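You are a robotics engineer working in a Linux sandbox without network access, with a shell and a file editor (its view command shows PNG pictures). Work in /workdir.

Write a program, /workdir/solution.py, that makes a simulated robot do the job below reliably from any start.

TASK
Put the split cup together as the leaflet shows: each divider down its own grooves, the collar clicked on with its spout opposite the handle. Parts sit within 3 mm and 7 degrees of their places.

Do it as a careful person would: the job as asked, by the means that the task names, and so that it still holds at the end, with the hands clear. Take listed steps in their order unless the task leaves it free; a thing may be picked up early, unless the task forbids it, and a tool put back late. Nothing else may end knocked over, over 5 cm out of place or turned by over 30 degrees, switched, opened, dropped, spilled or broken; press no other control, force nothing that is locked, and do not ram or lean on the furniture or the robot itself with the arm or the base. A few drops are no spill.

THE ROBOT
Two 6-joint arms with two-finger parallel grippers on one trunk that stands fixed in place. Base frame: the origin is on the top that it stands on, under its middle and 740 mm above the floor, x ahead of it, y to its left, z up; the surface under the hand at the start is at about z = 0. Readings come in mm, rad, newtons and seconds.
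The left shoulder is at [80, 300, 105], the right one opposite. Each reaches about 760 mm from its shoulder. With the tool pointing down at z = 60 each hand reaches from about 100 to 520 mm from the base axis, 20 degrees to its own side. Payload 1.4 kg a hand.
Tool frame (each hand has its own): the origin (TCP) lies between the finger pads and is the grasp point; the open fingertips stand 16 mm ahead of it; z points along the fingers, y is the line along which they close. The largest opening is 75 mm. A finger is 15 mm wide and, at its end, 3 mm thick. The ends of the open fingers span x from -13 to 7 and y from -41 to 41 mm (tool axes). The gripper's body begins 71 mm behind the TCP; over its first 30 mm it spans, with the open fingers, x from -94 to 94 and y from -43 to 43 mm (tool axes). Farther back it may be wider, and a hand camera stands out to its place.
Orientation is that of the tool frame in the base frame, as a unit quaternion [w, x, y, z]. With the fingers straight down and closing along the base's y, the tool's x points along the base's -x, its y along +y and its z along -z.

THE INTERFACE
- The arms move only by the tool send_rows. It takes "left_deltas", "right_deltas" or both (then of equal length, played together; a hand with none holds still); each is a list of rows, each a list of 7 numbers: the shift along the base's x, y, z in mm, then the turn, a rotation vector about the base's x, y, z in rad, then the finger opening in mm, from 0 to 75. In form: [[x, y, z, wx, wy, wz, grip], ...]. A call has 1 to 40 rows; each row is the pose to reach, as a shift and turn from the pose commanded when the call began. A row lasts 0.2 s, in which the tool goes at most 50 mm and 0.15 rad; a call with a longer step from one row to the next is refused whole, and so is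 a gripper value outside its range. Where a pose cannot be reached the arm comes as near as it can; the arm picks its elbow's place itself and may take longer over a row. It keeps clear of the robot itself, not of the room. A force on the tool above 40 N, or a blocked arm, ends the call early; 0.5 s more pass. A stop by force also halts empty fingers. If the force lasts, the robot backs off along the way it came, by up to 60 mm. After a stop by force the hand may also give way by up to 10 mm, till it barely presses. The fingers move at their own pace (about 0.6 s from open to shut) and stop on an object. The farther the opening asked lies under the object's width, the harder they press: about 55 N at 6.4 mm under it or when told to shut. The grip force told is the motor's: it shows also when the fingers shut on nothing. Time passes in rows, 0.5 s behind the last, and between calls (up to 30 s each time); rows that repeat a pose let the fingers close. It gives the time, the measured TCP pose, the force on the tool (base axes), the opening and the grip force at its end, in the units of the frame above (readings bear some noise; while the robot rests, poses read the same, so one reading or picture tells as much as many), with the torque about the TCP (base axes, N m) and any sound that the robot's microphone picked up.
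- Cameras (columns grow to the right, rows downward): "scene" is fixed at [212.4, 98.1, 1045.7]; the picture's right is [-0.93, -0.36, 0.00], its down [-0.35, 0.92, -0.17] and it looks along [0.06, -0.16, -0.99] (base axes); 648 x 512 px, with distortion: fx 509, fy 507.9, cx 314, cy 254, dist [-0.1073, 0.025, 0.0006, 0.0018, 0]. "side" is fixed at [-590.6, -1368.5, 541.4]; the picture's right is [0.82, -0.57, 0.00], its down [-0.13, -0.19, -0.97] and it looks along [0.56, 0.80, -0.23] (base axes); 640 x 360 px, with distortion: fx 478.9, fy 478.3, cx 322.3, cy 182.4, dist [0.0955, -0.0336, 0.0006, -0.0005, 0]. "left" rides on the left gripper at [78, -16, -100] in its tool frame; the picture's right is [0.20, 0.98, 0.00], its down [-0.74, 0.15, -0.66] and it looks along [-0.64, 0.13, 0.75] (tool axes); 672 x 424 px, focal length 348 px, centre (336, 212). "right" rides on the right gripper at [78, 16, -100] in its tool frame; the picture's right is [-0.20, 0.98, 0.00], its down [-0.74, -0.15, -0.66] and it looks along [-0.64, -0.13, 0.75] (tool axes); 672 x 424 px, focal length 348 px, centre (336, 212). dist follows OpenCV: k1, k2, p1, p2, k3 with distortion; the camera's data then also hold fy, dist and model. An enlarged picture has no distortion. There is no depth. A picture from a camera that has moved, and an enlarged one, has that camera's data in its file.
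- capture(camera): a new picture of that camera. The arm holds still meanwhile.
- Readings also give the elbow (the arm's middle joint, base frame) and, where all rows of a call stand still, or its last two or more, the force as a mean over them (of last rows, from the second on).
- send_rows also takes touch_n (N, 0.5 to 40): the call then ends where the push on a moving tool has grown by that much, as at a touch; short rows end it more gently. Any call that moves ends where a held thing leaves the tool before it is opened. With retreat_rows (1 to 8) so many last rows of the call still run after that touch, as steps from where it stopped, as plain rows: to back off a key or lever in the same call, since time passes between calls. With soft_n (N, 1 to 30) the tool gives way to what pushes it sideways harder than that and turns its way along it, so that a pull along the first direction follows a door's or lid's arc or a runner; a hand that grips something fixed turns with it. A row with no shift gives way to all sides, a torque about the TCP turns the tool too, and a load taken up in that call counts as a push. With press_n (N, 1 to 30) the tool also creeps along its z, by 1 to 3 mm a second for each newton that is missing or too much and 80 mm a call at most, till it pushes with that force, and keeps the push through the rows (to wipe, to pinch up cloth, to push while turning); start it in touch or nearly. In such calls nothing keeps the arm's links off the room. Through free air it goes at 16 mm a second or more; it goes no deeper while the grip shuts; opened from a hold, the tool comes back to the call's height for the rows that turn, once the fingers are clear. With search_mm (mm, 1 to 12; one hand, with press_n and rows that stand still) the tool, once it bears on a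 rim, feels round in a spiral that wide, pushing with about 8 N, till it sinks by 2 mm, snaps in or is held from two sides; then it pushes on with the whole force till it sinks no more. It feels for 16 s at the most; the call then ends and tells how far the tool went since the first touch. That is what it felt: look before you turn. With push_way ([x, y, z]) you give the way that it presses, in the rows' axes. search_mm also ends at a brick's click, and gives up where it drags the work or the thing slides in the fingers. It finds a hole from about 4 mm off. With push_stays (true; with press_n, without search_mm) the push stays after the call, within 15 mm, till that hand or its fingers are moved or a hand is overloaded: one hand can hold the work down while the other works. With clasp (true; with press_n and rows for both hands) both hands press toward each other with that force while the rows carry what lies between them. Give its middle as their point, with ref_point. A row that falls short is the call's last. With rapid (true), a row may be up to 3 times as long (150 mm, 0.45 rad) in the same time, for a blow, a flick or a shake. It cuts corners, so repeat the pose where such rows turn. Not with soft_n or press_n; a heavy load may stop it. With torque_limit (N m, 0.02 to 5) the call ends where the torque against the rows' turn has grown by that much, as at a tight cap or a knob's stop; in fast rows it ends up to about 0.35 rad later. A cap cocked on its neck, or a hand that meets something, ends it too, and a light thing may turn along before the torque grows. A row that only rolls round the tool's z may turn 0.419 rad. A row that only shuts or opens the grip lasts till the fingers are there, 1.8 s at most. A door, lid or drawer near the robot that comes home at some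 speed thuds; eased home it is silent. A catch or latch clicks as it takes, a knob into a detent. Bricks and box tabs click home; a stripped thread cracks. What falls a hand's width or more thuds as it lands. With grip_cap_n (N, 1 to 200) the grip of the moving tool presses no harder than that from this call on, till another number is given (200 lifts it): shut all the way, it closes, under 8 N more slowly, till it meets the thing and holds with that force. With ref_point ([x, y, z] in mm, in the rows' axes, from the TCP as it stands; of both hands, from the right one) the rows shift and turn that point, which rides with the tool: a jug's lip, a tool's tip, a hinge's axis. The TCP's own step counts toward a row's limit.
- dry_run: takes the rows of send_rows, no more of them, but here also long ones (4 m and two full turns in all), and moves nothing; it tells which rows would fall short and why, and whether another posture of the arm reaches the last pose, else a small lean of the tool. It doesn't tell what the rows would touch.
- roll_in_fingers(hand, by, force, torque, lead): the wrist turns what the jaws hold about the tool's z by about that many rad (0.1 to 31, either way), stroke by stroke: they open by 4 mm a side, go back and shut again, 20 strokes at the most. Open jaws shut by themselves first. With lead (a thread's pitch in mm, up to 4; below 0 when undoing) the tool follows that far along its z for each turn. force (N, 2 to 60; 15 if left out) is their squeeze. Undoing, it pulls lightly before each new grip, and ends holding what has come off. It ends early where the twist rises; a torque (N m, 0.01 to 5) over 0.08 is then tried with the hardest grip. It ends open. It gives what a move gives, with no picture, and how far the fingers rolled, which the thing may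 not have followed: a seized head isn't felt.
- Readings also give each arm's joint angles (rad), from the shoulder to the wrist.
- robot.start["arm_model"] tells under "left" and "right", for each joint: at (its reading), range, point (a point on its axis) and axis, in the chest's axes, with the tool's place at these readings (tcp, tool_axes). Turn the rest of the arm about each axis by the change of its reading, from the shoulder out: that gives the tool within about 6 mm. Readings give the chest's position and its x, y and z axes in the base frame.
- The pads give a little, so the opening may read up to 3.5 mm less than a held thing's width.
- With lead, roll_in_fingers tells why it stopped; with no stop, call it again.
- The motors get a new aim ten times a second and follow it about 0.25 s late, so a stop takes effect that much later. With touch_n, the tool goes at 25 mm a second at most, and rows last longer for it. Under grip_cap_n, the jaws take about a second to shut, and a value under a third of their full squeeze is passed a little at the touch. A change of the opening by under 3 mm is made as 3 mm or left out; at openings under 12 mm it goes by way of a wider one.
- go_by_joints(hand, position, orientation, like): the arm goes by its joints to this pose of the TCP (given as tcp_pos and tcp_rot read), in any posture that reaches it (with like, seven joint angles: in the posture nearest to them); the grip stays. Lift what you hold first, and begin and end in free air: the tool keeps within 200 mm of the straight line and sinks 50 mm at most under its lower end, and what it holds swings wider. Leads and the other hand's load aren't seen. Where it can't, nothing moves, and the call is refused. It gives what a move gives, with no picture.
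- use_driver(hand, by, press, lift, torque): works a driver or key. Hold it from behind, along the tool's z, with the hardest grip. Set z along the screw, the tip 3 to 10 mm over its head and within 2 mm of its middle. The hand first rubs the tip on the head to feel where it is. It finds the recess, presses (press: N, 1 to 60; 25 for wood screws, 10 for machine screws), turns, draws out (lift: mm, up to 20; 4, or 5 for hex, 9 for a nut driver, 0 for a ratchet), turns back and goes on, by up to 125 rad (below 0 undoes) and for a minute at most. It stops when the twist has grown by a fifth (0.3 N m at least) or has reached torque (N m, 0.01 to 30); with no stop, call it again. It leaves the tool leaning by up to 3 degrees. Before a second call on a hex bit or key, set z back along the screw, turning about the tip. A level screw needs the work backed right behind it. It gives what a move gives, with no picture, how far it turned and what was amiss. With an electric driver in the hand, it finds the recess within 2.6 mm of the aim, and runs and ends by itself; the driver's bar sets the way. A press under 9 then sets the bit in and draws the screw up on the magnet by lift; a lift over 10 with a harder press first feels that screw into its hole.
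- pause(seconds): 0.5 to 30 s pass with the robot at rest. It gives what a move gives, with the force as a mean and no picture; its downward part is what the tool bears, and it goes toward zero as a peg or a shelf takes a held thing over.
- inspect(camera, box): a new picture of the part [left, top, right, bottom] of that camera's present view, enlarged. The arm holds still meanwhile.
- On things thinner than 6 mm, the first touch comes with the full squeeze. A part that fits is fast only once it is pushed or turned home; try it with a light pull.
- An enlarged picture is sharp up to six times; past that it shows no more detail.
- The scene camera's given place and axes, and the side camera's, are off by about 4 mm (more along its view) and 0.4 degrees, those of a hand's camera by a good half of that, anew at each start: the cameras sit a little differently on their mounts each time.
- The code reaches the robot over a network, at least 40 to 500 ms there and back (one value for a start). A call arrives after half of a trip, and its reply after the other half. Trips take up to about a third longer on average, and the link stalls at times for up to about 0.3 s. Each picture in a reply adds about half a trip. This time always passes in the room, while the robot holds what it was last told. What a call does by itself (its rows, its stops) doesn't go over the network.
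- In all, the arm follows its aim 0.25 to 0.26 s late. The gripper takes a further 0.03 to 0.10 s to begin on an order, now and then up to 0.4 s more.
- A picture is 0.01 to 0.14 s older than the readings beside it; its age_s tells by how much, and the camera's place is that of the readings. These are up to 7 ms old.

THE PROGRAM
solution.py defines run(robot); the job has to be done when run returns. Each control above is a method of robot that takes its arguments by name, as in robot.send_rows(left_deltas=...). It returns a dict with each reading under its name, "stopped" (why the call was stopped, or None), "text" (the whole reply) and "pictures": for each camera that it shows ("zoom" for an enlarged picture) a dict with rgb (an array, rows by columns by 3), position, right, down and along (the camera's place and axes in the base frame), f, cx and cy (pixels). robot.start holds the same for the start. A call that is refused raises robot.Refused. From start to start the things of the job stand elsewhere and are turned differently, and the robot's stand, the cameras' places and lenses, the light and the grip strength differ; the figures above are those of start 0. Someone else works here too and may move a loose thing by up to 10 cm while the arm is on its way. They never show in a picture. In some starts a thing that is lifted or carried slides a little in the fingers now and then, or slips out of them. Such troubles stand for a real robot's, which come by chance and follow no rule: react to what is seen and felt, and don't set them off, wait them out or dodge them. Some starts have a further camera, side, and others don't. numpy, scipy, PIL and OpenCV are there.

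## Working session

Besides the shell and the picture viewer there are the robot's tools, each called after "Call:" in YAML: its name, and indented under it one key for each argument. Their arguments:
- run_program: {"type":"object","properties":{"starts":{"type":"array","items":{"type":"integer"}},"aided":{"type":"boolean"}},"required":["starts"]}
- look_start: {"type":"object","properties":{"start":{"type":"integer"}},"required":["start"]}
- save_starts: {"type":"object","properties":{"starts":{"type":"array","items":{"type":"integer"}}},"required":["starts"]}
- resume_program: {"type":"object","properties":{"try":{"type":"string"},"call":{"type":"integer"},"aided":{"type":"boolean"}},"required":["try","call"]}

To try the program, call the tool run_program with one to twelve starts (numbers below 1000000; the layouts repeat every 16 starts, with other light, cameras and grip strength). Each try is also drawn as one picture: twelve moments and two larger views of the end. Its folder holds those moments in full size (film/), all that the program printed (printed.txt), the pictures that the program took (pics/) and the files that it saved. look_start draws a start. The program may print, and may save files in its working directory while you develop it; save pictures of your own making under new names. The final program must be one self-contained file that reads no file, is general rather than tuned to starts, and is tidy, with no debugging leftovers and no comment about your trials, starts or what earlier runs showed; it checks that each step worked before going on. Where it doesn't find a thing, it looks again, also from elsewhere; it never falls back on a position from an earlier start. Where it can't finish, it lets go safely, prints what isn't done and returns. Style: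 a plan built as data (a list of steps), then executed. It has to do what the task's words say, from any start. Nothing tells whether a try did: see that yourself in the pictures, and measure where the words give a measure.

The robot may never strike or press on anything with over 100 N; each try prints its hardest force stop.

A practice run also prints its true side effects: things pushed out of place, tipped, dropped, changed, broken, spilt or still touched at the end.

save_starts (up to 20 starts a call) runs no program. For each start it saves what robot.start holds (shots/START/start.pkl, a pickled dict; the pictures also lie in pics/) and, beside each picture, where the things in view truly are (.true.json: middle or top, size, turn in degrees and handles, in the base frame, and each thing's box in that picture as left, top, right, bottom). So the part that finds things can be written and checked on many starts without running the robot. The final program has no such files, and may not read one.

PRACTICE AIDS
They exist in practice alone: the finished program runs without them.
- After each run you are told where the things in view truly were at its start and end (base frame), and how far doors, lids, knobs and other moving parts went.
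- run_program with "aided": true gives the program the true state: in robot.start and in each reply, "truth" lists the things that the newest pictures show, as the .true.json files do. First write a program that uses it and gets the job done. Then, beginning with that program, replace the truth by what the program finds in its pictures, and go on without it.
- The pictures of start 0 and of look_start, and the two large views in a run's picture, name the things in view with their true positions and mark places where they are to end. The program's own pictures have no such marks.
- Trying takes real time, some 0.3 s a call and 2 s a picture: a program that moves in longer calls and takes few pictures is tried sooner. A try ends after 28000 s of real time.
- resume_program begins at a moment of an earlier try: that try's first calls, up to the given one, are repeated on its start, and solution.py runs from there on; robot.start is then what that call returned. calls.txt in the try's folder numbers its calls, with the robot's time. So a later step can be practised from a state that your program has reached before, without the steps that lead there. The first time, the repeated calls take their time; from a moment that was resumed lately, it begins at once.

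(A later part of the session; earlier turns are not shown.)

```bash
cd /workdir && cat src/j_work.py
```

```text
# ---------------------------------------------------------------- the work

IN_HAND = (0.4, 0.4, 0.4, 0.004, 0.004, 0.004)
UNMOVED = (0.15, 0.15, 0.15, 0.002, 0.002, 0.002)
ATTEMPTS = 6


def flat_on_pads(offset, middle):
    """A part's pose in the hand, turned so that its faces lie flat between the pads."""
    across = np.abs(offset[1, :3]).argmax()
    pivot = apply(offset, middle)
    return pose(pivot, turn(np.cross(offset[:3, across] * np.sign(offset[1, across]), (0, 1, 0)))) @ pose(-pivot) @ offset


class Worker:
    def __init__(self, bench):
        self.bench, self.room, self.planner = bench, bench.room, Planner(bench.room)
        self.watcher = self.way = self.goal = None

    # -- taking and leaving

    def postures(self, arm, hold, rise):
        postures = self.planner.postures(arm, hold, rise)
        if postures is None:
            raise Trouble(f'the {arm.side} arm cannot reach there')
        return postures

    def approach(self, arm, part, grasp):
        """Brings the hand before a grasp, by what its camera shows. A hand that has not looked yet stays farther off."""
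        hold = part.frame @ grasp.frame
        postures = self.postures(arm, hold, LIFT)
        afar = arm.posture(arm.backed(hold, BACK_OFF + 40), postures[0]) if arm.learned_at is None else None
        arm.opening = grasp.opening
        self.bench.move(arm, postures[0] if afar is None else afar, postures)
        for _ in range(4):
            self.bench.look_at(arm, part if part.name in LOOSE else part.ground)
            before = arm.backed(part.frame @ grasp.frame)
            if np.linalg.norm(gap(arm.frame, before)[0]) < 6:
                break
            arm.glide(before)

    @staticmethod
    def hold(arm, part, frame):
        part.put(frame, arm)
        arm.load = apply(part.offset, part.shape.points[::len(part.shape.points) // 70])

    def take(self, arm, part, grasp):
        self.approach(arm, part, grasp)
        for each in self.room.arms:
            each.heard = ''
        hold = part.frame @ grasp.frame
        top = apply(part.carrier.frame, part.carrier.shape.bulk)[:, 2].max() if part.carrier else 0
        lift = max(top + 12 - part.frame[2, 3], LIFT)
        arm.glide(hold @ pose((0, 0, -20)))
        for _ in range(3):
            arm.glide(hold, 7)
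            if np.linalg.norm(gap(arm.frame, hold)[0]) < 2:
                break
        if part.lies and part.name not in LOOSE:
            arm.follow(arm.line(moved(hold, (0, 0, -8)), 2), touch_n=12)
        arm.grip(0)
        if abs(arm.width - grasp.width) > 3.5 or arm.width < 0.5:
            part.put(part.frame, part.carrier if part.stand is None else None)
            arm.grip(grasp.opening)
            arm.glide(arm.backed(arm.frame))
            raise Lost(f'the fingers missed the {part.name}')
        self.hold(arm, part, arm.frame @ flat_on_pads(inv(arm.frame) @ part.frame, part.shape.middle))
        arm.glide(moved(arm.frame, (0, 0, lift)), 6)

    @staticmethod
    def let_go(arm, part, grasp, frame, carrier=None):
        arm.load = arm.load[:0]
        arm.grip(grasp.let_go)
        part.put(frame, carrier)
        arm.glide(arm.backed(arm.frame), 8)

    def set_down(self, arm, part, grasp, spot):
        postures = self.postures(arm, spot @ inv(part.offset), LIFT)
        self.bench.move(arm, postures[-1], postures)
        arm.glide(moved(spot, (0, 0, 12)) @ inv(part.offset), 7)
        arm.follow(arm.line(moved(spot, (0, 0, -5)) @ inv(part.offset), 2), touch_n=12)
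        self.let_go(arm, part, grasp, spot)

    # -- measuring

    def post_watcher(self, arm, part, base, seat, bearing, postures):
        """Sets an arm's camera to watch a seat, if there is room for that beside the other arm's postures."""
        lookout = self.planner.lookout(arm, self.planner.sights(part, base, seat), bearing, postures)
        self.watcher = None if lookout is None else arm
        if self.watcher:
            arm.opening = OPEN
            self.bench.move(arm, lookout)
            self.bench.look_at(arm, base)
        return lookout

    def views_of(self, eyes, part, base):
        """Pictures of a part from these hands, each placed by the thing that the part goes on."""
        for eye in eyes:
            self.bench.look_at(eye, base)
        return [self.bench.picture(eye, apply(part.frame, part.shape.bulk), 18) for eye in eyes]

    def gauge(self, arm, part, base, entered=False):
        """Measures how the held part lies. Once it has entered its seat, only a clearly better pose counts."""
        handling, lens = HANDLING[part.name], self.bench.lens(arm)
        eyes = [self.watcher] if self.watcher else []
        if not eyes or handling.own_look and lens.within(lens.project(apply(base.frame, base.shape.points))).mean() > 0.6:
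            eyes.append(arm)
        views, covers = self.views_of(eyes, part, base), self.bench.covers(part)
        guesses = [arm.frame @ pose((0, 0, PADS), turn((0, angle, 0))) @ pose((0, 0, -PADS)) @ part.offset
                   for angle in (0, -0.08, 0.08, -0.17, 0.17, -0.3, 0.3)]
        spread = np.minimum(handling.play, IN_HAND) if entered or len(views) > 1 else handling.play
        results = []
        for first, other in zip(views, views[::-1]):
            frame, share = sighted(first, part.shape, guesses, 22, spread, covers)
            if other is not first:
                frame, _ = sighted(other, part.shape, [frame], 10, spread, covers)
                frame, share = fit(views, part.shape, frame, handling.play, covers)
            results.append((frame, share))
        if entered:
            frame, share = fit(views, part.shape, part.frame, UNMOVED, covers, FINE)
            results.append((frame, share + 0.08))
        frame, share = max(results, key=lambda result: result[1])
        if share < LEAST_SHARE_HELD:
            raise Trouble(f'the {part.name} cannot be made out in the hand')
        self.hold(arm, part, frame)

    @staticmethod
    def miss(part, seat, height):
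        """How far the part is off its line over the seat, in units of its slack, and how far above a height."""
        handling = HANDLING[part.name]
        off = apply(inv(seat) @ part.frame, handling.guides) - handling.guides
        return np.linalg.norm(off[:, :2] / handling.slack, axis=1).max(), off[:, 2].mean() - height

    def is_seated(self, part, base):
        """Looks whether a part that was let go stands upright in its place, and notes its height if it is stuck above."""
        seat = inv(base.frame) @ part.frame
        for arm in self.room.arms:
            if self.watcher is None:
                self.post_watcher(arm, part, base, seat, yaw_of(base.frame), self.room.partner(arm).joints)
        if self.watcher is None:
            raise Trouble(f'there is no place from which to see the {part.name}')
        views, covers = self.views_of([self.watcher], part, base), self.bench.covers(part)
        (_, share), *raised = [fit(views, part.shape, moved(part.frame, (0, 0, rise)), IN_HAND, covers, FINE)
                               for rise in (0, *range(5, 36, 3))]
        frame, other = max(raised, key=lambda result: result[1])
        if other > max(share + 0.1, LEAST_SHARE_NEAR) and gap(part.frame, frame)[0][2] > 3:
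            part.put(frame, base)
            return False
        if share < LEAST_SHARE_SEATED:
            part.put(flattened(part.frame) @ LOOKS[part.shape][0].rest)
            raise Lost(f'the {part.name} is not in its place')
        leaning = [fit(views, part.shape, part.frame @ pose(axes=turn((0, lean, 0))), IN_HAND, covers, FINE)[1]
                   for lean in (-0.12, 0.12)]
        return max(leaning) < max(share + 0.04, LEAST_SHARE_NEAR)

    # -- fitting

    def bring(self, arm, part, base, seat):
        """Carries the held part over its seat, with the other hand's camera watching if there is room for that."""
        handling, partner = HANDLING[part.name], self.room.partner(arm)
        hold = base.frame @ seat @ inv(part.offset)
        postures = self.postures(arm, hold, handling.heights[0])
        lookout = self.post_watcher(partner, part, base, seat, bearing_of(hold), postures)
        if lookout is None and not handling.own_look:
            raise Trouble(f'there is no place from which to watch the {part.name}')
        arrival = arm.posture(moved(base.frame @ seat @ inv(part.offset), (0, 0, handling.heights[0])))
        self.bench.move(arm, arrival, () if self.watcher else postures)
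        if self.watcher and not self.room.travel(partner, lookout):
            raise Trouble(f'there is no clear way for the {partner.side} arm')
        self.gauge(arm, part, base)

    def line_up(self, arm, part, base, seat):
        hover = HANDLING[part.name].heights[1]
        for attempt in range(16):
            arm.ease(base.frame @ seat @ pose((0, 0, hover + 2 * (attempt == 0))) @ inv(part.offset), (0, 0, 15))
            allowed = 1 + 0.04 * attempt
            if self.miss(part, base.frame @ seat, hover)[0] < allowed or attempt == 0:
                self.gauge(arm, part, base)
                if self.miss(part, base.frame @ seat, hover)[0] < allowed:
                    return
        raise Trouble(f'the {part.name} cannot be lined up')

    def lower(self, arm, part, base, seat):
        """Lowers the lined-up part in stages, making up for what the soft arm falls short. Tells whether it entered."""
        *checks, last = HANDLING[part.name].heights[2:]
        for height in (*checks, last):
            above = 0.0
            for _ in range(2):
                arm.follow(arm.line(base.frame @ seat @ pose((0, 0, height - above)) @ inv(part.offset), 3), touch_n=15)
                if height in checks:
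                    self.gauge(arm, part, base, entered=True)
                aside, above = self.miss(part, base.frame @ seat, height)
                if not 2.5 < above < (7 if height in checks else 15):
                    break
            if height in checks and (above > 4.5 or aside > 3):
                return False
        return True

    def draw_out(self, arm, part, seat):
        below = -self.miss(part, seat, HANDLING[part.name].heights[0])[1]
        arm.follow(arm.line(moved(arm.frame, (0, 0, below)), 5))

    def insert(self, arm, part, base, seat):
        """Puts the part in. A camera judges depth worst, so each new go aims a little nearer to it or farther."""
        sight = (base.frame @ seat)[:3, 3] - self.bench.lens(self.watcher or arm).eye
        for depth in (0, 2.5, 0, -2.5):
            aim = moved(seat, depth * unit(sight * (1, 1, 0)) @ base.frame[:3, :3])
            try:
                self.line_up(arm, part, base, aim)
                if self.lower(arm, part, base, aim):
                    return
            except Trouble:
                self.draw_out(arm, part, base.frame @ seat)
                raise
            self.draw_out(arm, part, base.frame @ seat)
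            self.gauge(arm, part, base)
        raise Trouble(f'the {part.name} does not go in')

    def fit_part(self, step):
        """Takes a part to its seat, by way of a spot on the table where no one grasp will do."""
        part, base = self.bench.things[step.part], self.bench.things[step.base]
        for _ in range(6):
            if part.carrier is base and abs(part.offset[2, 3] - step.seat[2, 3]) < 1 and self.is_seated(part, base):
                return
            seats = [base.frame @ step.seat @ upright(0, 0, 0, np.radians(angle)) for angle in HANDLING[part.name].turns]
            held = part.carrier in self.room.arms
            self.way, final = self.planner.onward(part, seats, self.way) if held else self.planner.choose(part, seats)
            _, arm, grasp, target = self.way
            seat = inv(base.frame) @ target
            self.goal = (base, seat) if final else None
            if not held:
                self.take(arm, part, grasp)
            if final:
                self.bring(arm, part, base, seat)
                self.insert(arm, part, base, seat)
                self.let_go(arm, part, grasp, base.frame @ seat, base)
            else:
                self.set_down(arm, part, grasp, target)
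                self.bench.survey([part.name])
        raise Trouble(f'the {part.name} does not come to its place')

    def click_on(self, step):
        """Presses on the collar's flange with the open fingertips until it is heard to snap."""
        part, base = self.bench.things[step.part], self.bench.things[step.base]
        for self.way in self.planner.presses(part)[:3]:
            _, arm, grasp, _ = self.way
            if not self.heard('snap'):
                self.approach(arm, part, grasp)
                arm.glide(moved(part.frame @ grasp.frame, (0, 0, 20)))
                for _ in range(4):
                    arm.ease(moved(part.frame @ grasp.frame, (0, 0, 7)), (0, 0, 12))
                    if np.linalg.norm(gap(arm.frame, part.frame @ grasp.frame)[0][:2]) < 2:
                        break
                arm.follow(arm.line(part.frame @ grasp.frame, 2))
                arm.press((12, 20, 25, 29, 33))
                arm.glide(arm.relaxed(moved(arm.frame, (0, 0, 30))))
        if not self.heard('snap'):
            raise Trouble(f'the {part.name} does not click on')
        part.put(base.frame @ step.seat, base)

    def heard(self, sound):
        return any(sound in arm.heard for arm in self.room.arms)

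    # -- going through the plan

    def note_fall(self, arm, part):
        """Takes a part that left the fingers to be in its seat if it was over that, or else on the table below."""
        arm.load = arm.load[:0]
        base, seat = self.goal or (None, None)
        if base and np.linalg.norm(gap(part.frame, base.frame @ seat)[0][:2]) < 6:
            part.put(base.frame @ seat, base)
        else:
            part.put(flattened(part.frame) @ LOOKS[part.shape][0].rest)

    def regroup(self):
        """Gets the arms out of the way and finds the loose things anew."""
        self.watcher, things = None, self.bench.things.values()
        for part, arm in [(part, part.carrier) for part in things if part.carrier in self.room.arms]:
            if arm.width < 0.5:
                self.note_fall(arm, part)
            else:
                self.hold(arm, part, arm.frame @ inv(self.way.grasp.frame))
        self.bench.survey([thing.name for thing in things if thing.carrier is None and thing.name not in FIXED])
        for arm in self.room.arms:
            arm.learned_at = None

    def carry_out(self, step):
        for attempt in range(ATTEMPTS):
            try:
                if attempt:
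                    self.regroup()
                return step.action(self, step)
            except Trouble as trouble:
                if attempt == ATTEMPTS - 1:
                    raise
                print(f'Trying again: {trouble}.')
                if self.way and not isinstance(trouble, (Lost, Dropped)):
                    self.planner.setbacks[self.bench.things[step.part], self.way.arm, self.way.grasp.name] += 1

    def finish(self):
        """Puts down what is still held and parks both arms, as far as that can be done safely."""
        for arm in self.room.arms:
            try:
                for part in self.bench.things.values():
                    if part.carrier is arm:
                        self.set_down(arm, part, self.way.grasp, self.planner.place_for(part, self.way))
                self.bench.park(arm)
            except (Trouble, self.bench.robot.Refused) as trouble:
                print(f'The {arm.side} arm stays where it is: {trouble}.')


Step = namedtuple('Step', 'action part base seat')
FLOOR = 5.2
PLAN = [
    Step(Worker.fit_part, 'purple divider', 'cup', pose((0, 0, FLOOR))),
    Step(Worker.fit_part, 'first teal divider', 'cup', pose((0, GROOVE_PITCH, FLOOR))),
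    Step(Worker.fit_part, 'second teal divider', 'cup', pose((0, -GROOVE_PITCH, FLOOR))),
    Step(Worker.fit_part, 'first pink divider', 'cup', pose((0, 2 * GROOVE_PITCH, FLOOR))),
    Step(Worker.fit_part, 'second pink divider', 'cup', pose((0, -2 * GROOVE_PITCH, FLOOR))),
    Step(Worker.fit_part, 'handle', 'cup', pose((-82.75, 0, 18.8))),
    Step(Worker.fit_part, 'collar', 'cup', pose((0, 0, 86.2))),
    Step(Worker.click_on, 'collar', 'cup', pose((0, 0, 84.9))),
    Step(Worker.fit_part, 'comb', 'collar', pose((62, 0, 14))),
]


def run(robot):
    worker, to_do = Worker(Bench(robot)), list(PLAN)
    try:
        worker.bench.take_stock()
        while to_do:
            worker.carry_out(to_do[0])
            to_do.pop(0)
    except (Trouble, robot.Refused) as trouble:
        print(f'Stopped: {trouble}. Not done: ' + ', '.join(dict.fromkeys(step.part for step in to_do)) + '.')
    worker.finish()
```

```bash
cd /workdir && cat src/a_geom.py src/b_shape.py src/c_view.py
```

```text
"""Puts the split cup together: dividers, handle, collar and comb, in the leaflet's order."""
import copy
import itertools
from collections import Counter, namedtuple

import cv2
import numpy as np
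from scipy.spatial import ConvexHull
from scipy.spatial.transform import Rotation

# ---------------------------------------------------------------- poses (4 x 4, mm)


def turn(vector):
    return cv2.Rodrigues(np.asarray(vector, float))[0]


def turn_of(matrix):
    return Rotation.from_matrix(matrix).as_rotvec()


def pose(place=(0, 0, 0), axes=None):
    result = np.eye(4)
    result[:3, 3] = place
    if axes is not None:
        result[:3, :3] = axes
    return result


def upright(x, y, z, yaw):
    return pose((x, y, z), turn((0, 0, yaw)))


def inv(frame):
    return pose(-frame[:3, :3].T @ frame[:3, 3], frame[:3, :3].T)


def apply(frame, points):
    return np.asarray(points, float) @ frame[:3, :3].T + frame[:3, 3]


def yaw_of(frame):
    return np.arctan2(frame[1, 0], frame[0, 0])


def tilt_of(frame):
    return np.arccos(np.clip(frame[2, 2], -1, 1))


def wrap(angle):
    return (angle + np.pi) % (2 * np.pi) - np.pi


def unit(vectors):
    return vectors / np.maximum(np.linalg.norm(vectors, axis=-1, keepdims=True), 1e-9)


def gap(first, second):
    """Shift and turn that lead from the first pose to the second."""
    return second[:3, 3] - first[:3, 3], turn_of(second[:3, :3] @ first[:3, :3].T)


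def moved(frame, shift=(0, 0, 0), spin=(0, 0, 0)):
    return pose(frame[:3, 3] + shift, turn(spin) @ frame[:3, :3])


def squared(frame):
    """The pose without the rounding errors that long chains of poses gather."""
    return pose(frame[:3, 3], turn(turn_of(frame[:3, :3])))


def flattened(frame):
    return upright(*frame[:2, 3], 0, yaw_of(frame))


def heading(angle):
    return np.array([np.cos(angle), np.sin(angle)])


# ---------------------------------------------------------------- edge models


def box(xs, ys, zs):
    return np.array([(x, y, z) for x in xs for y in ys for z in zs], float)


def bevelled(xs, ys, zs, bevel):
    low, high = np.array([xs, ys, zs], float).T
    return np.vstack([box(*zip(low + bevel * (1 - axis), high - bevel * (1 - axis))) for axis in np.eye(3)])


def mirrored(points, axis):
    result = np.array(points, float)
    result[:, axis] *= -1
    return result


def ring_pieces(inner, outer, zs, count=24):
    angles = np.linspace(0, 2 * np.pi, count + 1)
    inner = inner / np.cos(np.pi / count)
    return [np.array([(r * np.cos(a), r * np.sin(a), z) for r in (inner, outer) for a in pair for z in zs])
            for pair in zip(angles, angles[1:])]


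def circle(radius, z, count=72):
    angles = np.linspace(0, 2 * np.pi, count + 1)
    return np.c_[radius * np.cos(angles), radius * np.sin(angles), np.full(count + 1, z)]


class Solid:
    """A union of convex pieces, for telling what it contains and what it hides."""

    def __init__(self, pieces):
        self.pieces = [np.asarray(piece, float) for piece in pieces]
        planes = [np.unique(ConvexHull(piece).equations.round(5) + 0.0, axis=0) for piece in self.pieces]
        self.planes = np.vstack(planes).astype(np.float32)
        self.first = np.cumsum([0] + [len(p) for p in planes[:-1]])

    def heights(self, points):
        return np.asarray(points, np.float32) @ self.planes[:, :3].T + self.planes[:, 3]

    def distance(self, points):
        return np.maximum.reduceat(self.heights(points), self.first, axis=1).min(axis=1)

    def hides(self, points, eye, margin=-0.08):
        start, end = self.heights(points) - margin, self.heights([eye]) - margin
        rate = end - start
        crossing = -start / np.where(np.abs(rate) < 1e-6, 1e-6, rate)
        enters = np.maximum.reduceat(np.where(rate <= -1e-6, crossing, 0), self.first, axis=1)
        leaves = np.minimum.reduceat(np.where(rate > -1e-6, crossing, 1), self.first, axis=1)
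        return (np.minimum(leaves, 1) > np.maximum(enters, 0)).any(axis=1)


def hull_edges(piece):
    hull = ConvexHull(piece)
    for face, corners in enumerate(hull.simplices):
        for k, other in enumerate(hull.neighbors[face]):
            if other > face and hull.equations[face, :3] @ hull.equations[other, :3] < 0.985:
                yield piece[np.delete(corners, k)]


def spaced(edges, spacing):
    points, ways = [np.zeros((0, 3))], [np.zeros((0, 3))]
    for a, b in edges:
        count = int(round(np.linalg.norm(b - a) / spacing))
        points.append(a + np.outer((np.arange(count) + 0.5) / max(count, 1), b - a))
        ways.append(np.tile(unit(b - a), (count, 1)))
    return np.vstack(points), np.vstack(ways)


class Shape:
    """Points along the edges of a part. Pieces give edges and hide; fillers only hide; lines only show."""

    def __init__(self, pieces=(), lines=(), fillers=(), spacing=2.0, plain=False):
        self.plain = plain
        self.solid = Solid([*pieces, *fillers])
        points, ways = spaced([edge for piece in self.solid.pieces[:len(pieces)] for edge in hull_edges(piece)], spacing)
        keep = self.sharp(points, ways)
        more, more_ways = spaced([pair for line in lines for pair in zip(line, line[1:])], spacing)
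        outside = self.solid.distance(more) > -0.1 if len(more) else []
        self.points = np.vstack([points[keep], more[outside]])
        self.ways = np.vstack([ways[keep], more_ways[outside]])
        self.middle = (self.points.min(axis=0) + self.points.max(axis=0)) / 2
        self.bulk = self.points[ConvexHull(self.points).vertices]

    def joined(self, others):
        """This shape with others, given with their poses in its frame."""
        whole = copy.copy(self)
        whole.plain = self.plain and not others
        whole.solid = Solid(self.solid.pieces + [apply(at, piece) for shape, at in others for piece in shape.solid.pieces])
        whole.points = np.vstack([self.points, *[apply(at, shape.points) for shape, at in others]])
        whole.ways = np.vstack([self.ways, *[shape.ways @ at[:3, :3].T for shape, at in others]])
        return whole

    def sharp(self, points, ways):
        """Drops what lies inside the part or on a seam between two of its pieces."""
        across = unit(np.cross(ways, (0.31, 0.53, 0.79)))
        up = np.cross(ways, across)
        angles = np.linspace(0, 2 * np.pi, 36, endpoint=False)
        filled = np.mean([self.solid.distance(points + 0.25 * (np.cos(a) * across + np.sin(a) * up)) < 1e-3
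                          for a in angles], axis=0)
        return (np.abs(filled - 0.5) > 0.04) & (filled < 0.9)


# ---------------------------------------------------------------- pictures and fitting


class View:
    """A picture with its camera."""

    def __init__(self, picture):
        self.rgb = np.ascontiguousarray(picture['rgb'])
        axes = np.array([picture['right'], picture['down'], picture['along']], float).T
        self.frame = pose(picture['position'], Rotation.from_matrix(axes).as_matrix())
        self.focal = np.array([picture['f'], picture.get('fy', picture['f'])])
        self.centre = np.array([picture['cx'], picture['cy']]) - PIXEL_MIDDLE
        self.dist = np.array(picture.get('dist', np.zeros(5)), float)
        self.size = np.array(self.rgb.shape[1::-1])
        self.tones = cv2.GaussianBlur(self.rgb.astype(np.float32) + 10, (0, 0), 0.8)

    @property
    def eye(self):
        return self.frame[:3, 3]

    def project(self, points):
        local = apply(inv(self.frame), points)
        flat = local[..., :2] / np.maximum(local[..., 2:], 1.0)
        if self.dist.any():
            k1, k2, p1, p2, k3 = self.dist
            x, y = flat[..., 0], flat[..., 1]
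            r2 = np.minimum(x * x + y * y, 1.2)
            gain = 1 + r2 * (k1 + r2 * (k2 + r2 * k3))
            flat = np.stack([x * gain + 2 * p1 * x * y + p2 * (r2 + 2 * x * x),
                             y * gain + p1 * (r2 + 2 * y * y) + 2 * p2 * x * y], axis=-1)
        return flat * self.focal + self.centre

    def on_level(self, pixels, z):
        """Where the rays through these pixels meet the height z."""
        flat = (np.asarray(pixels, float).reshape(-1, 2) - self.centre) / self.focal
        flat = cv2.undistortPoints(flat[:, None], np.eye(3), self.dist)[:, 0]
        rays = np.c_[flat, np.ones(len(flat))] @ self.frame[:3, :3].T
        return self.eye + rays * ((z - self.eye[2]) / rays[:, 2:])

    def within(self, pixels, margin=0):
        return ((pixels >= margin) & (pixels <= self.size - 1 - margin)).all(axis=-1)

    def scale(self, point):
        """Pixels to a millimetre at that point."""
        return self.focal[0] / max((point - self.eye) @ self.frame[:3, 2], 60.0)


PIXEL_MIDDLE = 0.5
TONE_GAIN = 115.0


def sample(image, pixels):
    pixels = pixels.astype(np.float32)
    return cv2.remap(image, pixels[..., 0], pixels[..., 1], cv2.INTER_LINEAR, borderMode=cv2.BORDER_REPLICATE)


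def outline(view, shape, frame, covers=()):
    """The edge points of a shape that the view shows: their indices, pixels and normals in the picture."""
    points = apply(frame, shape.points)
    pixels = view.project(points)
    ways = view.project(points + shape.ways @ frame[:3, :3].T * 0.1) - pixels
    lengthwise = np.linalg.norm(ways, axis=1) > 0.025 * view.scale(apply(frame, shape.middle))
    seen = np.flatnonzero(view.within(pixels, 3) & lengthwise)
    for solid, place, margin in [(shape.solid, frame, -0.08), *covers]:
        if len(seen):
            seen = seen[~solid.hides(apply(inv(place), points[seen]), apply(inv(place), view.eye), margin)]
    ways = unit(ways[seen])
    return seen, pixels[seen], np.c_[-ways[:, 1], ways[:, 0]]


def filled_sides(view, shape, frame, seen):
    """For each edge point, whether the shape shows ahead of its normal and behind it."""
    eye, points = apply(inv(frame), view.eye), shape.points[seen]
    aside = 0.4 * unit(np.cross(points - eye, shape.ways[seen]))
    return [shape.solid.hides(eye + 1.5 * (points + side - eye), eye, 0) for side in (aside, -aside)]


def profiles(view, pixels, normals, reach):
    """The colours along each normal, from reach pixels behind its point to as many ahead."""
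    lines = pixels[:, None] + np.arange(-reach, reach + 1)[None, :, None] * normals[:, None]
    along = np.c_[normals[:, 1], -normals[:, 0]]
    return np.mean([sample(view.tones, lines + k * along[:, None]) for k in (-3, -1.5, 0, 1.5, 3)], axis=0)


def edges_across(profile):
    """Offsets and strengths of the steps in colour along each profile, leaving out two pixels at each end."""
    steps = (profile[:, 2:] - profile[:, :-2]) / 2
    slope, contrast = np.linalg.norm(steps, axis=2), np.linalg.norm(steps / profile[:, 1:-1], axis=2)[:, 1:-1] * TONE_GAIN
    before, here, after = slope[:, :-2], slope[:, 1:-1], slope[:, 2:]
    peak = (here > before) & (here >= after)
    fine = 0.5 * (before - after) / np.minimum(before - 2 * here + after, -1e-6)
    strength = np.where(peak, contrast ** 2 / (contrast ** 2 + EDGE_CONTRAST ** 2), 0)
    return np.arange(peak.shape[1]) - peak.shape[1] // 2 + np.where(peak, fine, 0), strength ** 2


def paint_match(profile, ahead, behind):
    """For a part of one colour: how well the two sides of each step agree with where that colour has to be."""
    light = np.log(profile).mean(axis=2, keepdims=True)
    colours = np.dstack([np.log(profile) - light, light])
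    middle = colours.shape[1] // 2
    paint = np.median(np.vstack([colours[ahead, middle + 4], colours[behind, middle - 4]]), axis=0)
    vivid = np.linalg.norm(paint[:3])
    like = np.exp(-np.square((colours - paint) / [*[0.15 + 0.4 * vivid] * 3, 0.7 + 1.5 * vivid]).sum(axis=2) ** 2)
    inside = np.maximum(like, 0.6 * np.clip((profile.max(axis=2) - GLARE) / 40, 0, 1))
    return np.prod([np.where(filled[:, None], inside[:, side], 1 - 0.9 * like[:, side])
                    for filled, side in ((ahead, slice(4, None)), (behind, slice(-4)))], axis=0)


GLARE = 200.0
EDGE_CONTRAST = 3.0
CREASE_WORTH = 0.25
FINE = (1.0, 0.5, 0.3)


def fit(views, shape, frame, spread, covers=(), blur=(2.0, *FINE), prior=None):
    """Moves a shape onto the edges in the views. Spread is how far it may lie from the prior pose: along its
    own x, y, z in mm and about them in rad. Blur is the stages' tolerance in mm. Gives the pose and the share
    of its edges that were found."""
    prior = frame if prior is None else prior
    axes = np.kron(np.eye(2), prior[:3, :3])
    stiffness = axes / np.square(spread) @ axes.T
    share = 0.0
    for width in blur:
        found = []
        for view in views:
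            seen, pixels, normals = outline(view, shape, frame, covers)
            if len(seen) > 8:
                sigma = max(width * view.scale(apply(frame, shape.middle)), 0.7)
                profile = profiles(view, pixels, normals, int(3 * sigma + 4))
                (offsets, strength), (ahead, behind) = edges_across(profile), filled_sides(view, shape, frame, seen)
                if shape.plain:
                    strength *= paint_match(profile, ahead, behind)
                found.append((view, shape.points[seen], pixels, normals, sigma, offsets, strength,
                              np.where(ahead & behind, CREASE_WORTH, 1.0)))
        if not found:
            return frame, 0.0
        for _ in range(8):
            middle = apply(frame, shape.middle)
            pull = np.r_[apply(prior, shape.middle) - middle, gap(frame, prior)[1]]
            matrix, vector, shares = stiffness.copy(), stiffness @ pull, []
            for view, local, pixels, normals, sigma, offsets, strength, worth in found:
                points = apply(frame, local)
                now = view.project(points)
                misses = offsets - ((now - pixels) * normals).sum(axis=1)[:, None]
                weights = strength * np.exp(-0.5 * (misses / sigma) ** 2)
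                total = weights.sum(axis=1)
                trust = total / (total + 0.1)
                miss = (weights * misses).sum(axis=1) / np.maximum(total, 1e-9)
                rates = np.stack([((view.project(points + 0.01 * axis) - now) * normals).sum(axis=1) * 100
                                  for axis in np.eye(3)], axis=1)
                rates = np.c_[rates, np.cross(points - middle, rates)]
                weighted = rates * (worth * trust / (2 * sigma ** 2))[:, None]
                matrix += weighted.T @ rates
                vector += weighted.T @ miss
                shares.append((worth @ trust, worth.sum()))
            step = np.linalg.solve(matrix, vector)
            frame = pose(middle + step[:3], turn(step[3:])) @ pose(-middle) @ frame
            share = np.divide(*np.sum(shares, axis=0))
    return frame, share


BEARINGS = 12


def edge_maps(view, shrink, slack):
    """For each bearing of a normal, how much each spot of the shrunk picture looks like such an edge."""
    tones = cv2.resize(np.log(view.tones) * TONE_GAIN, None, fx=1 / shrink, fy=1 / shrink, interpolation=cv2.INTER_AREA)
    dx, dy = (cv2.Sobel(tones, cv2.CV_32F, *order) / 8 for order in ((1, 0), (0, 1)))
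    xx, xy, yy = (cv2.GaussianBlur((a * b).sum(axis=2), (0, 0), 0.7) for a, b in ((dx, dx), (dx, dy), (dy, dy)))
    power, bearing = np.hypot(xx - yy, 2 * xy), np.arctan2(2 * xy, xx - yy)
    strength = power / (power + EDGE_CONTRAST ** 2)
    maps = [strength * np.cos(bearing - 2 * np.pi * k / BEARINGS).clip(0) ** 3 for k in range(BEARINGS)]
    maps = [cv2.GaussianBlur(m, (0, 0), slack) for m in maps]
    return [m - 0.7 * cv2.GaussianBlur(m, (0, 0), 4 * slack + 3) for m in maps]


def search(view, shape, frames, reach, covers=(), grain=1.5, best=4):
    """Slides each guess over the picture by up to reach mm. Gives the best as (score, guess, from, to),
    the last two being the pixels of the shape's middle."""
    scale = view.scale(apply(frames[0], shape.middle))
    shrink = max(1.0, scale * grain / 1.5)
    span = int(reach * scale / shrink) + 1
    maps = [np.pad(m, span + 1) for m in edge_maps(view, shrink, max(0.8, 0.6 * grain * scale / shrink))]
    results = []
    for frame in frames:
        _, pixels, normals = outline(view, shape, frame, covers)
        if len(pixels) < 20:
            continue
        every = len(pixels) // 500 + 1
        spots = np.round((pixels[::every] + 0.5) / shrink - 0.5).astype(int) + 1
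        bins = np.round(np.arctan2(normals[::every, 1], normals[::every, 0]) / np.pi * BEARINGS).astype(int) % BEARINGS
        weights = np.bincount(bins, minlength=BEARINGS).clip(3) ** -0.5
        score = np.zeros((2 * span + 1, 2 * span + 1), np.float32)
        for (u, v), k in zip(spots, bins):
            score += weights[k] * maps[k][v:v + 2 * span + 1, u:u + 2 * span + 1]
        score /= weights[bins].sum()
        start = view.project(apply(frame, shape.middle))
        for _ in range(2):
            v, u = np.unravel_index(score.argmax(), score.shape)
            results.append((float(score[v, u]), frame, start, start + (np.array([u, v]) - span) * shrink))
            cv2.circle(score, (int(u), int(v)), 4, -1, -1)
    return sorted(results, key=lambda result: -result[0])[:best]


def swung(view, frame, start, end):
    """The pose turned about the camera so that what showed at one pixel shows at the other."""
    a, b = (unit(view.on_level(pixel, view.eye[2] - 1)[0] - view.eye) for pixel in (start, end))
    return pose(view.eye, turn(np.cross(a, b))) @ pose(-view.eye) @ frame


def rolled(view, frame, middle, angle):
    return pose(view.eye, turn(unit(middle - view.eye) * angle)) @ pose(-view.eye) @ frame


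def slid(view, frame, start, end, middle):
    """The pose shifted likewise, without turning."""
    return moved(frame, apply(swung(view, frame, start, end), middle) - apply(frame, middle))


def sighted(view, shape, guesses, reach, spread, covers=(), swing=False):
    """The best pose in space for a shape near the guesses, and the share of its edges found there."""
    starts = [swung(view, *hit) if swing else slid(view, *hit, shape.middle)
              for _, *hit in search(view, shape, guesses, reach, covers, best=3)]
    results = [(*fit([view], shape, start, spread, covers), start) for start in starts]
    if not results:
        return guesses[0], 0.0
    frame, share, start = max(results, key=lambda result: result[1])
    return max((frame, share), fit([view], shape, frame, spread, covers, prior=start), key=lambda result: result[1])
```

```bash
cd /workdir && cat src/d_parts.py src/e_arm.py
```

```text
# ---------------------------------------------------------------- the parts, each in its own frame
# Origins lie at the foot. In the finished cup all x axes point from the handle to the spout.

GROOVE_PITCH = 17.0
RIM = 95.0


def both_sides(pieces, axis=1):
    return [side for piece in pieces for side in (piece, mirrored(piece, axis))]


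def cup_shape():
    ribs = []
    for groove, end in ((0, 44.2), (1, 40.65), (-1, 40.65), (2, 29.4), (-2, 29.4)):
        for side in (-1, 1):
            wall = np.sqrt(51.4 ** 2 - (groove * GROOVE_PITCH + side * 3.25) ** 2)
            profile = ((2, 5.2), (4.5, 5.2), (2, 87.3), (4.5, 91.3))
            ribs.append(np.array([(x, groove * GROOVE_PITCH + side * y, z) for x in (end, wall) for y, z in profile]))
    neck = np.vstack([box((-52, -58.2), (-3.5, 3.5), (20, 90.1)), box((-52, -58.2), (-1, 1), (94.8,))])
    head = np.vstack([box((-58.1, -62.2), (-8, 8), (20, 74.2)), box((-59, -61.2), (-4, 4), (82,))])
    stop = box((-52, -68.1), (-12, 12), (14.9, 19.9))
    return Shape([*both_sides(ribs, 0), neck, head, stop],
                 [circle(53.1, RIM), circle(50, RIM), circle(53.1, 2)], spacing=3.0)


def plate(corners, thickness):
    return np.array([(side * x, y, z) for x, z in corners for side in (-1, 1) for y in (-thickness / 2, thickness / 2)])


def divider_shape(half):
    return Shape([plate(((half - 3, 0.2), (half, 4), (half, 83.8)), 2.9),
                  plate(((14.8, 83.8), (14.8, 105), (13.9, 106.9), (12, 107.8)), 2.9)], spacing=1.5, plain=True)


def rack_shape():
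    bounds = [-100, *[slot + side * 2.1 for slot in RACK_SLOTS for side in (-1, 1)], 100]
    blocks = [box((-59.6, 59.6), bounds[k:k + 2], (8, 26.8)) for k in range(0, len(bounds), 2)]
    return Shape([box((-59.6, 59.6), (-100, 100), (0, 8)), *blocks], spacing=3.0)


def handle_shape():
    channel = both_sides([box((19.9, 27.95), (8.9, 11.95), (1.25, 63.35)), box((25.3, 27.95), (4.2, 8.9), (1.25, 63.35))])
    bars = [bevelled((-27.95, 19.8), (-9.1, 9.1), zs, 2.5) for zs in ((0.05, 11.05), (52.75, 63.45))]
    return Shape([box((17.25, 19.9), (-11.95, 11.95), (1.25, 63.35)), *channel, *bars,
                  bevelled((-27.95, -13.75), (-9.1, 9.1), (0.05, 63.45), 2.5)], spacing=1.5, plain=True)


def collar_shape():
    wall = box((44.3, 71.9), (20, 23), (14, 27.9))
    nose = np.vstack([box((71.9,), (20, 23), (14, 27.9)), box((90,), (8.9, 12), (14, 18))])
    floor = np.array([(x, side * y, z) for x, y in ((50, 23), (71.9, 23), (90, 12)) for side in (-1, 1) for z in (11, 14)])
    profile = ((3, 14), (5.5, 14), (3, 24.8), (5.5, 27.9), (4.8, 27.9))
    ribs = [np.array([(62 + side * x, y, z) for y in (16.5, 20) for x, z in profile]) for side in (-1, 1)]
    top = circle(58, 14)
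    lines = [top[5:34], top[39:68], circle(58, 0), circle(45, 14), circle(45, 11)]
    fillers = ring_pieces(45.1, 57.9, (11, 14)) + ring_pieces(54, 57.9, (0, 11))
    return Shape([floor, box((-67, -55), (-12, 12), (11, 14)), *both_sides([wall, nose, *ribs])], lines, fillers,
                 plain=True)


def comb_shape():
    tooth = np.vstack([box((-2.5, 2.5), (-2.5, 2.5), (2.9, 12.3)), box((-1.25, 1.25), (-1.25, 1.25), (0,))])
    return Shape([box((-2.5, 2.5), (-19, 19), (12.3, 31.8)), *[tooth + (0, 8.55 * k, 0) for k in range(-2, 3)]],
                 spacing=1.0, plain=True)


def holder_shape():
    return Shape([box((-16.2, 16.2), (-25.2, 25.2), (0, 8)), *both_sides([box((3.2, 16.2), (-25.2, 25.2), (8, 19.2))], 0)],
                 spacing=1.5)


def leaflet_shape():
    return Shape([np.vstack([box((-210, 210), (-96, -94), (1,)), box((-210, 210), (54, 56), (262,))])], spacing=8.0)


def hand_solid(opening):
    """Fingers and body in the tool frame."""
    sections = [box((wing, 8), (0, thickness), (z,))
                for z, wing, thickness in ((16, -7, 3), (-3, -19, 6.5), (-26, -41, 13), (-42, -66, 20), (-51, -90, 24), (-62, -90, 24))]
    finger = [np.vstack(pair) + (0, opening / 2, 0) for pair in zip(sections, sections[1:])]
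    return Solid([*both_sides(finger), box((-94, 18), (-48, 48), (-62, -100))])


RACK_SLOTS = (-84, -42, 0, 42, 84)
CUP, RACK, HANDLE, COLLAR = cup_shape(), rack_shape(), handle_shape(), collar_shape()
COMB, HOLDER, LEAFLET = comb_shape(), holder_shape(), leaflet_shape()
CUP_WALL = Solid(ring_pieces(50, 53, (0, RIM - 1)))
DIVIDERS = {'purple': divider_shape(48.75), 'teal': divider_shape(45.25), 'pink': divider_shape(34.15)}

# ---------------------------------------------------------------- the arms

JOINTS = [0, 1, 3, 4, 5, 6]
FRICTION_LAG = np.array([5, 9, 10, 7, 6, 7]) * 1e-3
STIFFNESS = np.array([80, 80, 80, 35, 10, 10]) * 1e3
OPEN = 75.0
PADS, TIPS = 6.0, 16.0
BACK_OFF = 50.0
ELBOW, WRIST, ELBOW_STRAIGHT = 2, 3, 0.22
FINGERTIP_BALLS, ARM_BALLS = slice(9, 15), 33
DOWN = np.diag([-1.0, 1.0, -1.0])


class Trouble(Exception):
    """A step did not work."""


class Dropped(Trouble):
    """The hand has lost what it held."""


def hand_axes(yaw, pitch):
    """Fingers down, then leaning by pitch toward the heading yaw."""
    return turn((0, 0, yaw)) @ turn((0, -pitch, 0)) @ DOWN


def between(first, second, count):
    shift, spin = gap(first, second)
    return [moved(first, shift * k / count, spin * k / count) for k in range(1, count + 1)]


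class Arm:
    """One arm. 'Read' poses are the motors'; 'true' poses have the error that the cameras have shown added."""

    def __init__(self, robot, side):
        self.robot, self.side = robot, side
        start = robot.start
        model, chest = start['arm_model'][side], np.array(start['chest position'])
        self.zero = np.array(model['at'])[JOINTS]
        self.limits = np.array(model['range'])[JOINTS]
        self.limits[ELBOW, 0] = ELBOW_STRAIGHT + 0.05
        self.pivots = np.array(model['point'])[JOINTS] + chest
        self.axes = unit(np.array(model['axis'])[JOINTS])
        self.zero_tool = pose(model['tcp'] + chest, Rotation.from_matrix(np.array(model['tool_axes']).T).as_matrix())
        self.base = self.pivots[0, :2]
        self.joints, self.heard = self.zero, ''
        self.note(start)
        self.aim = self.read
        self.camera = View(start['pictures'][side])
        self.mount = inv(self.read) @ self.camera.frame
        self.opening = min(self.width, OPEN)
        self.load = np.zeros((0, 3))
        self.lag, self.bias = np.zeros(6), np.zeros(6)
        self.error, self.learned_at = np.zeros(15), None
        self.doubt = np.diag(np.square([0.02, 0.02, 0.02, 0.05, 0.03, 0.03, 3, 3, 3, 12, 12, 8, 0.01, 0.01, 0.01]))

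    # -- kinematics

    def links(self, joints):
        """How each link has moved from the model's posture, for a list of postures."""
        joints = np.atleast_2d(joints)
        chain, result = np.tile(np.eye(4), (len(joints), 1, 1)), []
        for k in range(6):
            cross = np.cross(np.eye(3), self.axes[k])
            angle = (joints[:, k] - self.zero[k])[:, None, None]
            step = np.tile(np.eye(4), (len(joints), 1, 1))
            step[:, :3, :3] += np.sin(angle) * cross + (1 - np.cos(angle)) * (cross @ cross)
            step[:, :3, 3] = self.pivots[k] - step[:, :3, :3] @ self.pivots[k]
            chain = chain @ step
            result.append(chain)
        return np.stack(result, axis=1)

    def tools(self, joints):
        return self.links(joints)[:, -1] @ self.zero_tool

    def rates(self, joints):
        """The tool's pose and its Jacobian."""
        links = self.links(joints)[0]
        tool = links[-1] @ self.zero_tool
        axes = np.einsum('kij,kj->ki', links[:, :3, :3], self.axes)
        pivots = np.einsum('kij,kj->ki', links[:, :3, :3], self.pivots) + links[:, :3, 3]
        return tool, np.vstack([np.cross(axes, tool[:3, 3] - pivots).T, axes.T])

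    def swing(self, way):
        """The first joint's angle that turns the arm toward a way on the table."""
        ahead = self.zero_tool[:2, 3] - self.base - 100 * self.zero_tool[:2, 2]
        return self.zero[0] + wrap(np.arctan2(*way[::-1]) - np.arctan2(*ahead[::-1])) * np.sign(self.axes[0, 2])

    def solve(self, read, seed=None):
        """Joint angles for a read pose, or None."""
        if seed is None:
            seed = (self.swing(read[:2, 3] - self.base - 100 * read[:2, 2]), 0.3, 1.4, 1.2, 1.57, 0)
        joints, weights = np.array(seed, float), np.array([1, 1, 1, 200, 200, 200])
        for _ in range(30):
            tool, jacobian = self.rates(joints)
            miss, jacobian = np.concatenate(gap(tool, read)) * weights, jacobian * weights[:, None]
            if np.abs(miss).max() < 0.02:
                return joints
            step = np.linalg.solve(jacobian.T @ jacobian + 50 * np.eye(6), jacobian.T @ miss)
            joints += step * min(1, 0.6 / np.abs(step).max())
        return None

    def room(self, joints):
        """How far the nearest joint is from its end."""
        return np.minimum(joints - self.limits[:, 0], self.limits[:, 1] - joints).min()

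    def posture(self, true, seed=None, room=0.04):
        """Joint angles that bring the hand to a true pose, or None."""
        joints = self.solve(true, seed) if seed is None else seed
        for _ in range(2):
            if joints is not None:
                offset = self.error_rates(joints) @ self.error
                joints = self.solve(moved(true, -offset[:3], -offset[3:]), joints)
        return joints if joints is not None and self.room(joints) >= room else None

    def relaxed(self, true, seed=None):
        """The pose, leaning outward by as much as the wrist needs to keep off its end."""
        axis = np.cross(unit(np.r_[true[:2, 3] - self.base, 0]), (0, 0, 1))
        for _ in range(3):
            seed = self.posture(true, seed, room=-1)
            excess = 0 if seed is None else seed[WRIST] - self.limits[WRIST, 1] + 0.13
            if excess < 0.01:
                break
            true = moved(true, spin=min(excess, 0.25) * axis)
        return true

    def backed(self, hold, distance=BACK_OFF, seed=None):
        return self.relaxed(hold @ pose((0, 0, -distance)), seed)

    # -- the error of the readings: offsets of the joints, of the tool and of the whole arm

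    def error_rates(self, joints):
        tool, jacobian = self.rates(joints)
        return np.hstack([jacobian, np.vstack([tool[:3, :3], np.zeros((3, 3))]), np.eye(6)])

    def true_pose(self, joints):
        offset = self.error_rates(joints) @ self.error
        return moved(self.tools(joints)[0], offset[:3], offset[3:])

    @property
    def frame(self):
        """The true pose of the hand."""
        offset = self.error_rates(self.joints) @ self.error
        return moved(self.read, offset[:3], offset[3:])

    def way_since_learning(self):
        if self.learned_at is None:
            return 2.0
        shift, spin = gap(self.learned_at, self.read)
        return min(np.linalg.norm(shift) / 200 + np.linalg.norm(spin), 1.5)

    def learn(self, true):
        """Takes in that the hand was seen to be at this pose."""
        self.doubt[9:, 9:] += np.diag(np.square([2.5] * 3 + [0.008] * 3)) * (0.3 + self.way_since_learning())
        rates = self.error_rates(self.joints)
        noise = np.diag(np.square([0.1] * 3 + [0.0005] * 3))
        gain = self.doubt @ rates.T @ np.linalg.inv(rates @ self.doubt @ rates.T + noise)
        self.error += gain @ (np.concatenate(gap(self.read, true)) - rates @ self.error)
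        self.doubt -= gain @ rates @ self.doubt
        self.learned_at = self.read

    # -- the room that the arm takes

    def balls(self, joints, opening=None):
        """Centres, for each posture, and radii of balls that cover the arm, the hand and its load."""
        links = self.links(joints)
        ends = np.einsum('nkij,kj->nki', links[..., :3, :3], self.pivots) + links[..., :3, 3]
        centres = [ends[:, k] + (ends[:, k + 1] - ends[:, k]) * share
                   for k, shares in ((1, (0.4, 0.7)), (2, (0, 0.25, 0.5, 0.75)), (3, (0, 1)), (4, (1,))) for share in shares]
        half = (self.opening if opening is None else opening) / 2
        finger = [(0, half + 1, 11, 7), (-5, half + 3, -3, 12), (-10, half + 6, -20, 17), (-9, half + 10, -43, 18),
                  (-36, half + 8, -40, 16), (-60, half + 9, -52, 14), (-80, half + 9, -57, 12),
                  (-4, 24, -76, 25), (-40, 24, -76, 25), (-74, 24, -72, 21)]
        camera = self.mount[:3, 3]
        hand = np.array([*[side for ball in finger for side in (ball, mirrored([ball], 1)[0])], (-74, 0, -96, 25),
                         (*camera + (5, 0, -9), 22), (48, camera[1] * 0.7, -116, 14), (18, camera[1] * 0.3, -118, 16)])
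        local = np.vstack([hand[:, :3], self.load])
        offset = self.error_rates(np.atleast_2d(joints)[-1]) @ self.error
        tools = links[:, -1] @ self.zero_tool
        held = local @ (turn(offset[3:]) @ tools[:, :3, :3]).transpose(0, 2, 1) + tools[:, None, :3, 3] + offset[:3]
        radii = np.r_[[45, 45, 55, 50, 50, 50, 48, 42, 40], hand[:, 3], np.zeros(len(self.load))]
        return np.concatenate([np.stack(centres, axis=1), held], axis=1), radii

    # -- moving

    def note(self, reply):
        w, x, y, z = reply[self.side + '_tcp_rot']
        self.read = pose(reply[self.side + '_tcp_pos'], Rotation.from_quat([x, y, z, w]).as_matrix())
        joints = np.array(reply[self.side + '_joint angles'])[JOINTS]
        exact = self.solve(self.read, joints)
        self.joints = joints if exact is None else exact
        self.width = reply[self.side + '_width']
        self.force = np.array(reply[self.side + '_force'])
        self.heard += reply.get('heard', '')

    def rows(self, aims):
        rows, last = [], np.zeros(3)
        for aim in aims:
            shift, spin = gap(self.aim, aim)
            last = min(spin, spin - 2 * np.pi * unit(spin), key=lambda way: np.linalg.norm(way - last) + 1e-6 * (way @ way))
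            rows.append([*map(float, (*shift, *last, self.opening))])
        return {self.side + '_deltas': rows}

    def meets_body(self, postures):
        """Whether the robot's own guard against itself would stop the arm at one of these postures."""
        lead = np.linspace(self.joints, postures[0], 8)[1:-1]
        text = self.robot.dry_run(**self.rows(self.tools(np.vstack([lead, postures]))))['text']
        return any(f"row {len(lead) + k + 1}: the arm would meet the robot's body" in text for k in range(len(postures)))

    def send(self, aims, **limits):
        """Plays commanded poses. Gives the last reply."""
        steps = []
        for aim in aims:
            last = steps[-1] if steps else self.aim
            shift, spin = gap(last, aim)
            steps += between(last, aim, int(max(np.linalg.norm(shift) / 48, np.linalg.norm(spin) / 0.145)) + 1)
        for first in range(0, len(steps), 40):
            chunk = steps[first:first + 40]
            reply = self.robot.send_rows(**self.rows(chunk), **limits)
            self.note(reply)
            self.aim = chunk[-1]
            if reply['stopped'] or 'out of reach' in reply['text']:
                self.aim, self.lag, self.bias = self.read, np.zeros(6), np.zeros(6)
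                break
        if len(self.load) and self.width < 0.5:
            raise Dropped('the fingers are empty')
        return reply

    def follow(self, path, **limits):
        """Runs through postures, leading each joint by what its friction holds it back."""
        aims, last = [], self.joints
        for joints in path:
            self.lag = np.clip(self.lag + 6 * (joints - last), -FRICTION_LAG, FRICTION_LAG)
            aims.append(joints + self.lag + self.bias)
            last = joints
        return self.send(self.tools(np.array(aims)), **limits)

    def follow_free(self, path, gain=0.5):
        """The same in free air, where it has to arrive."""
        reply = self.follow(path)
        if reply['stopped'] or 'out of reach' in reply['text']:
            raise Trouble(f"the {self.side} arm stopped short: {reply['stopped'] or 'out of reach'}")
        self.bias = np.clip(self.bias + gain * (path[-1] - self.joints), -0.03, 0.03)
        return reply

    def line(self, goal, step):
        """Postures along the straight way to a true pose."""
        shift, spin = gap(self.frame, goal)
        count = int(max(np.linalg.norm(shift) / step, np.linalg.norm(spin) / 0.1)) + 1
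        path = [self.joints]
        for waypoint in between(self.frame, goal, count):
            path.append(self.posture(waypoint, path[-1], room=0.015))
            if path[-1] is None:
                raise Trouble(f'the {self.side} arm cannot reach there')
        return path[1:]

    def glide(self, goal, step=10.0):
        return self.follow_free(self.line(goal, step), gain=0.3)

    def ease(self, goal, back):
        """Backs off and comes in to a pose. Each joint arrives the same way round every time, so that its
        friction and play repeat and can be aimed off for."""
        end = self.posture(goal, self.joints, room=0.015)
        start = self.posture(moved(goal, back), self.joints, room=-1)
        if end is None or start is None:
            raise Trouble(f'the {self.side} arm cannot reach there')
        run_up = np.copysign(np.maximum(np.abs(start - end), 2.5 * FRICTION_LAG), start - end + 0.3 * FRICTION_LAG)
        run_up = np.clip(end + run_up, self.limits[:, 0] + 0.012, self.limits[:, 1] - 0.012) - end
        self.follow_free([end + share * run_up for share in (1, 1, 0.8, 0.6, 0.4, 0.2, 0.1, 0)], gain=0.5)

    def press(self, forces):
        """Pushes straight down with the fingertips, harder and harder until something snaps.
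        Each joint is aimed off by what it gives under that load, so that the tips do not skid."""
        down = np.array([0, 0, -1.0])
        give = self.rates(self.joints)[1].T @ np.r_[down, np.cross(TIPS * self.read[:3, 2], down)] / STIFFNESS
        rest, last = self.joints + self.bias, 0.0
        for force in forces:
            reply = self.send(self.tools(rest + np.outer([*np.linspace(last, force, 4)[1:], force], give)))
            last = 0.0 if reply['stopped'] else force
            if 'snap' in self.heard or reply['stopped'] or self.force[2] > 33:
                break
        self.send(self.tools(rest + np.outer(np.linspace(last, 0, 6), give)))

    def grip(self, opening):
        self.opening = opening
        for _ in range(3):
            if not self.send([self.aim])['stopped']:
                break
```

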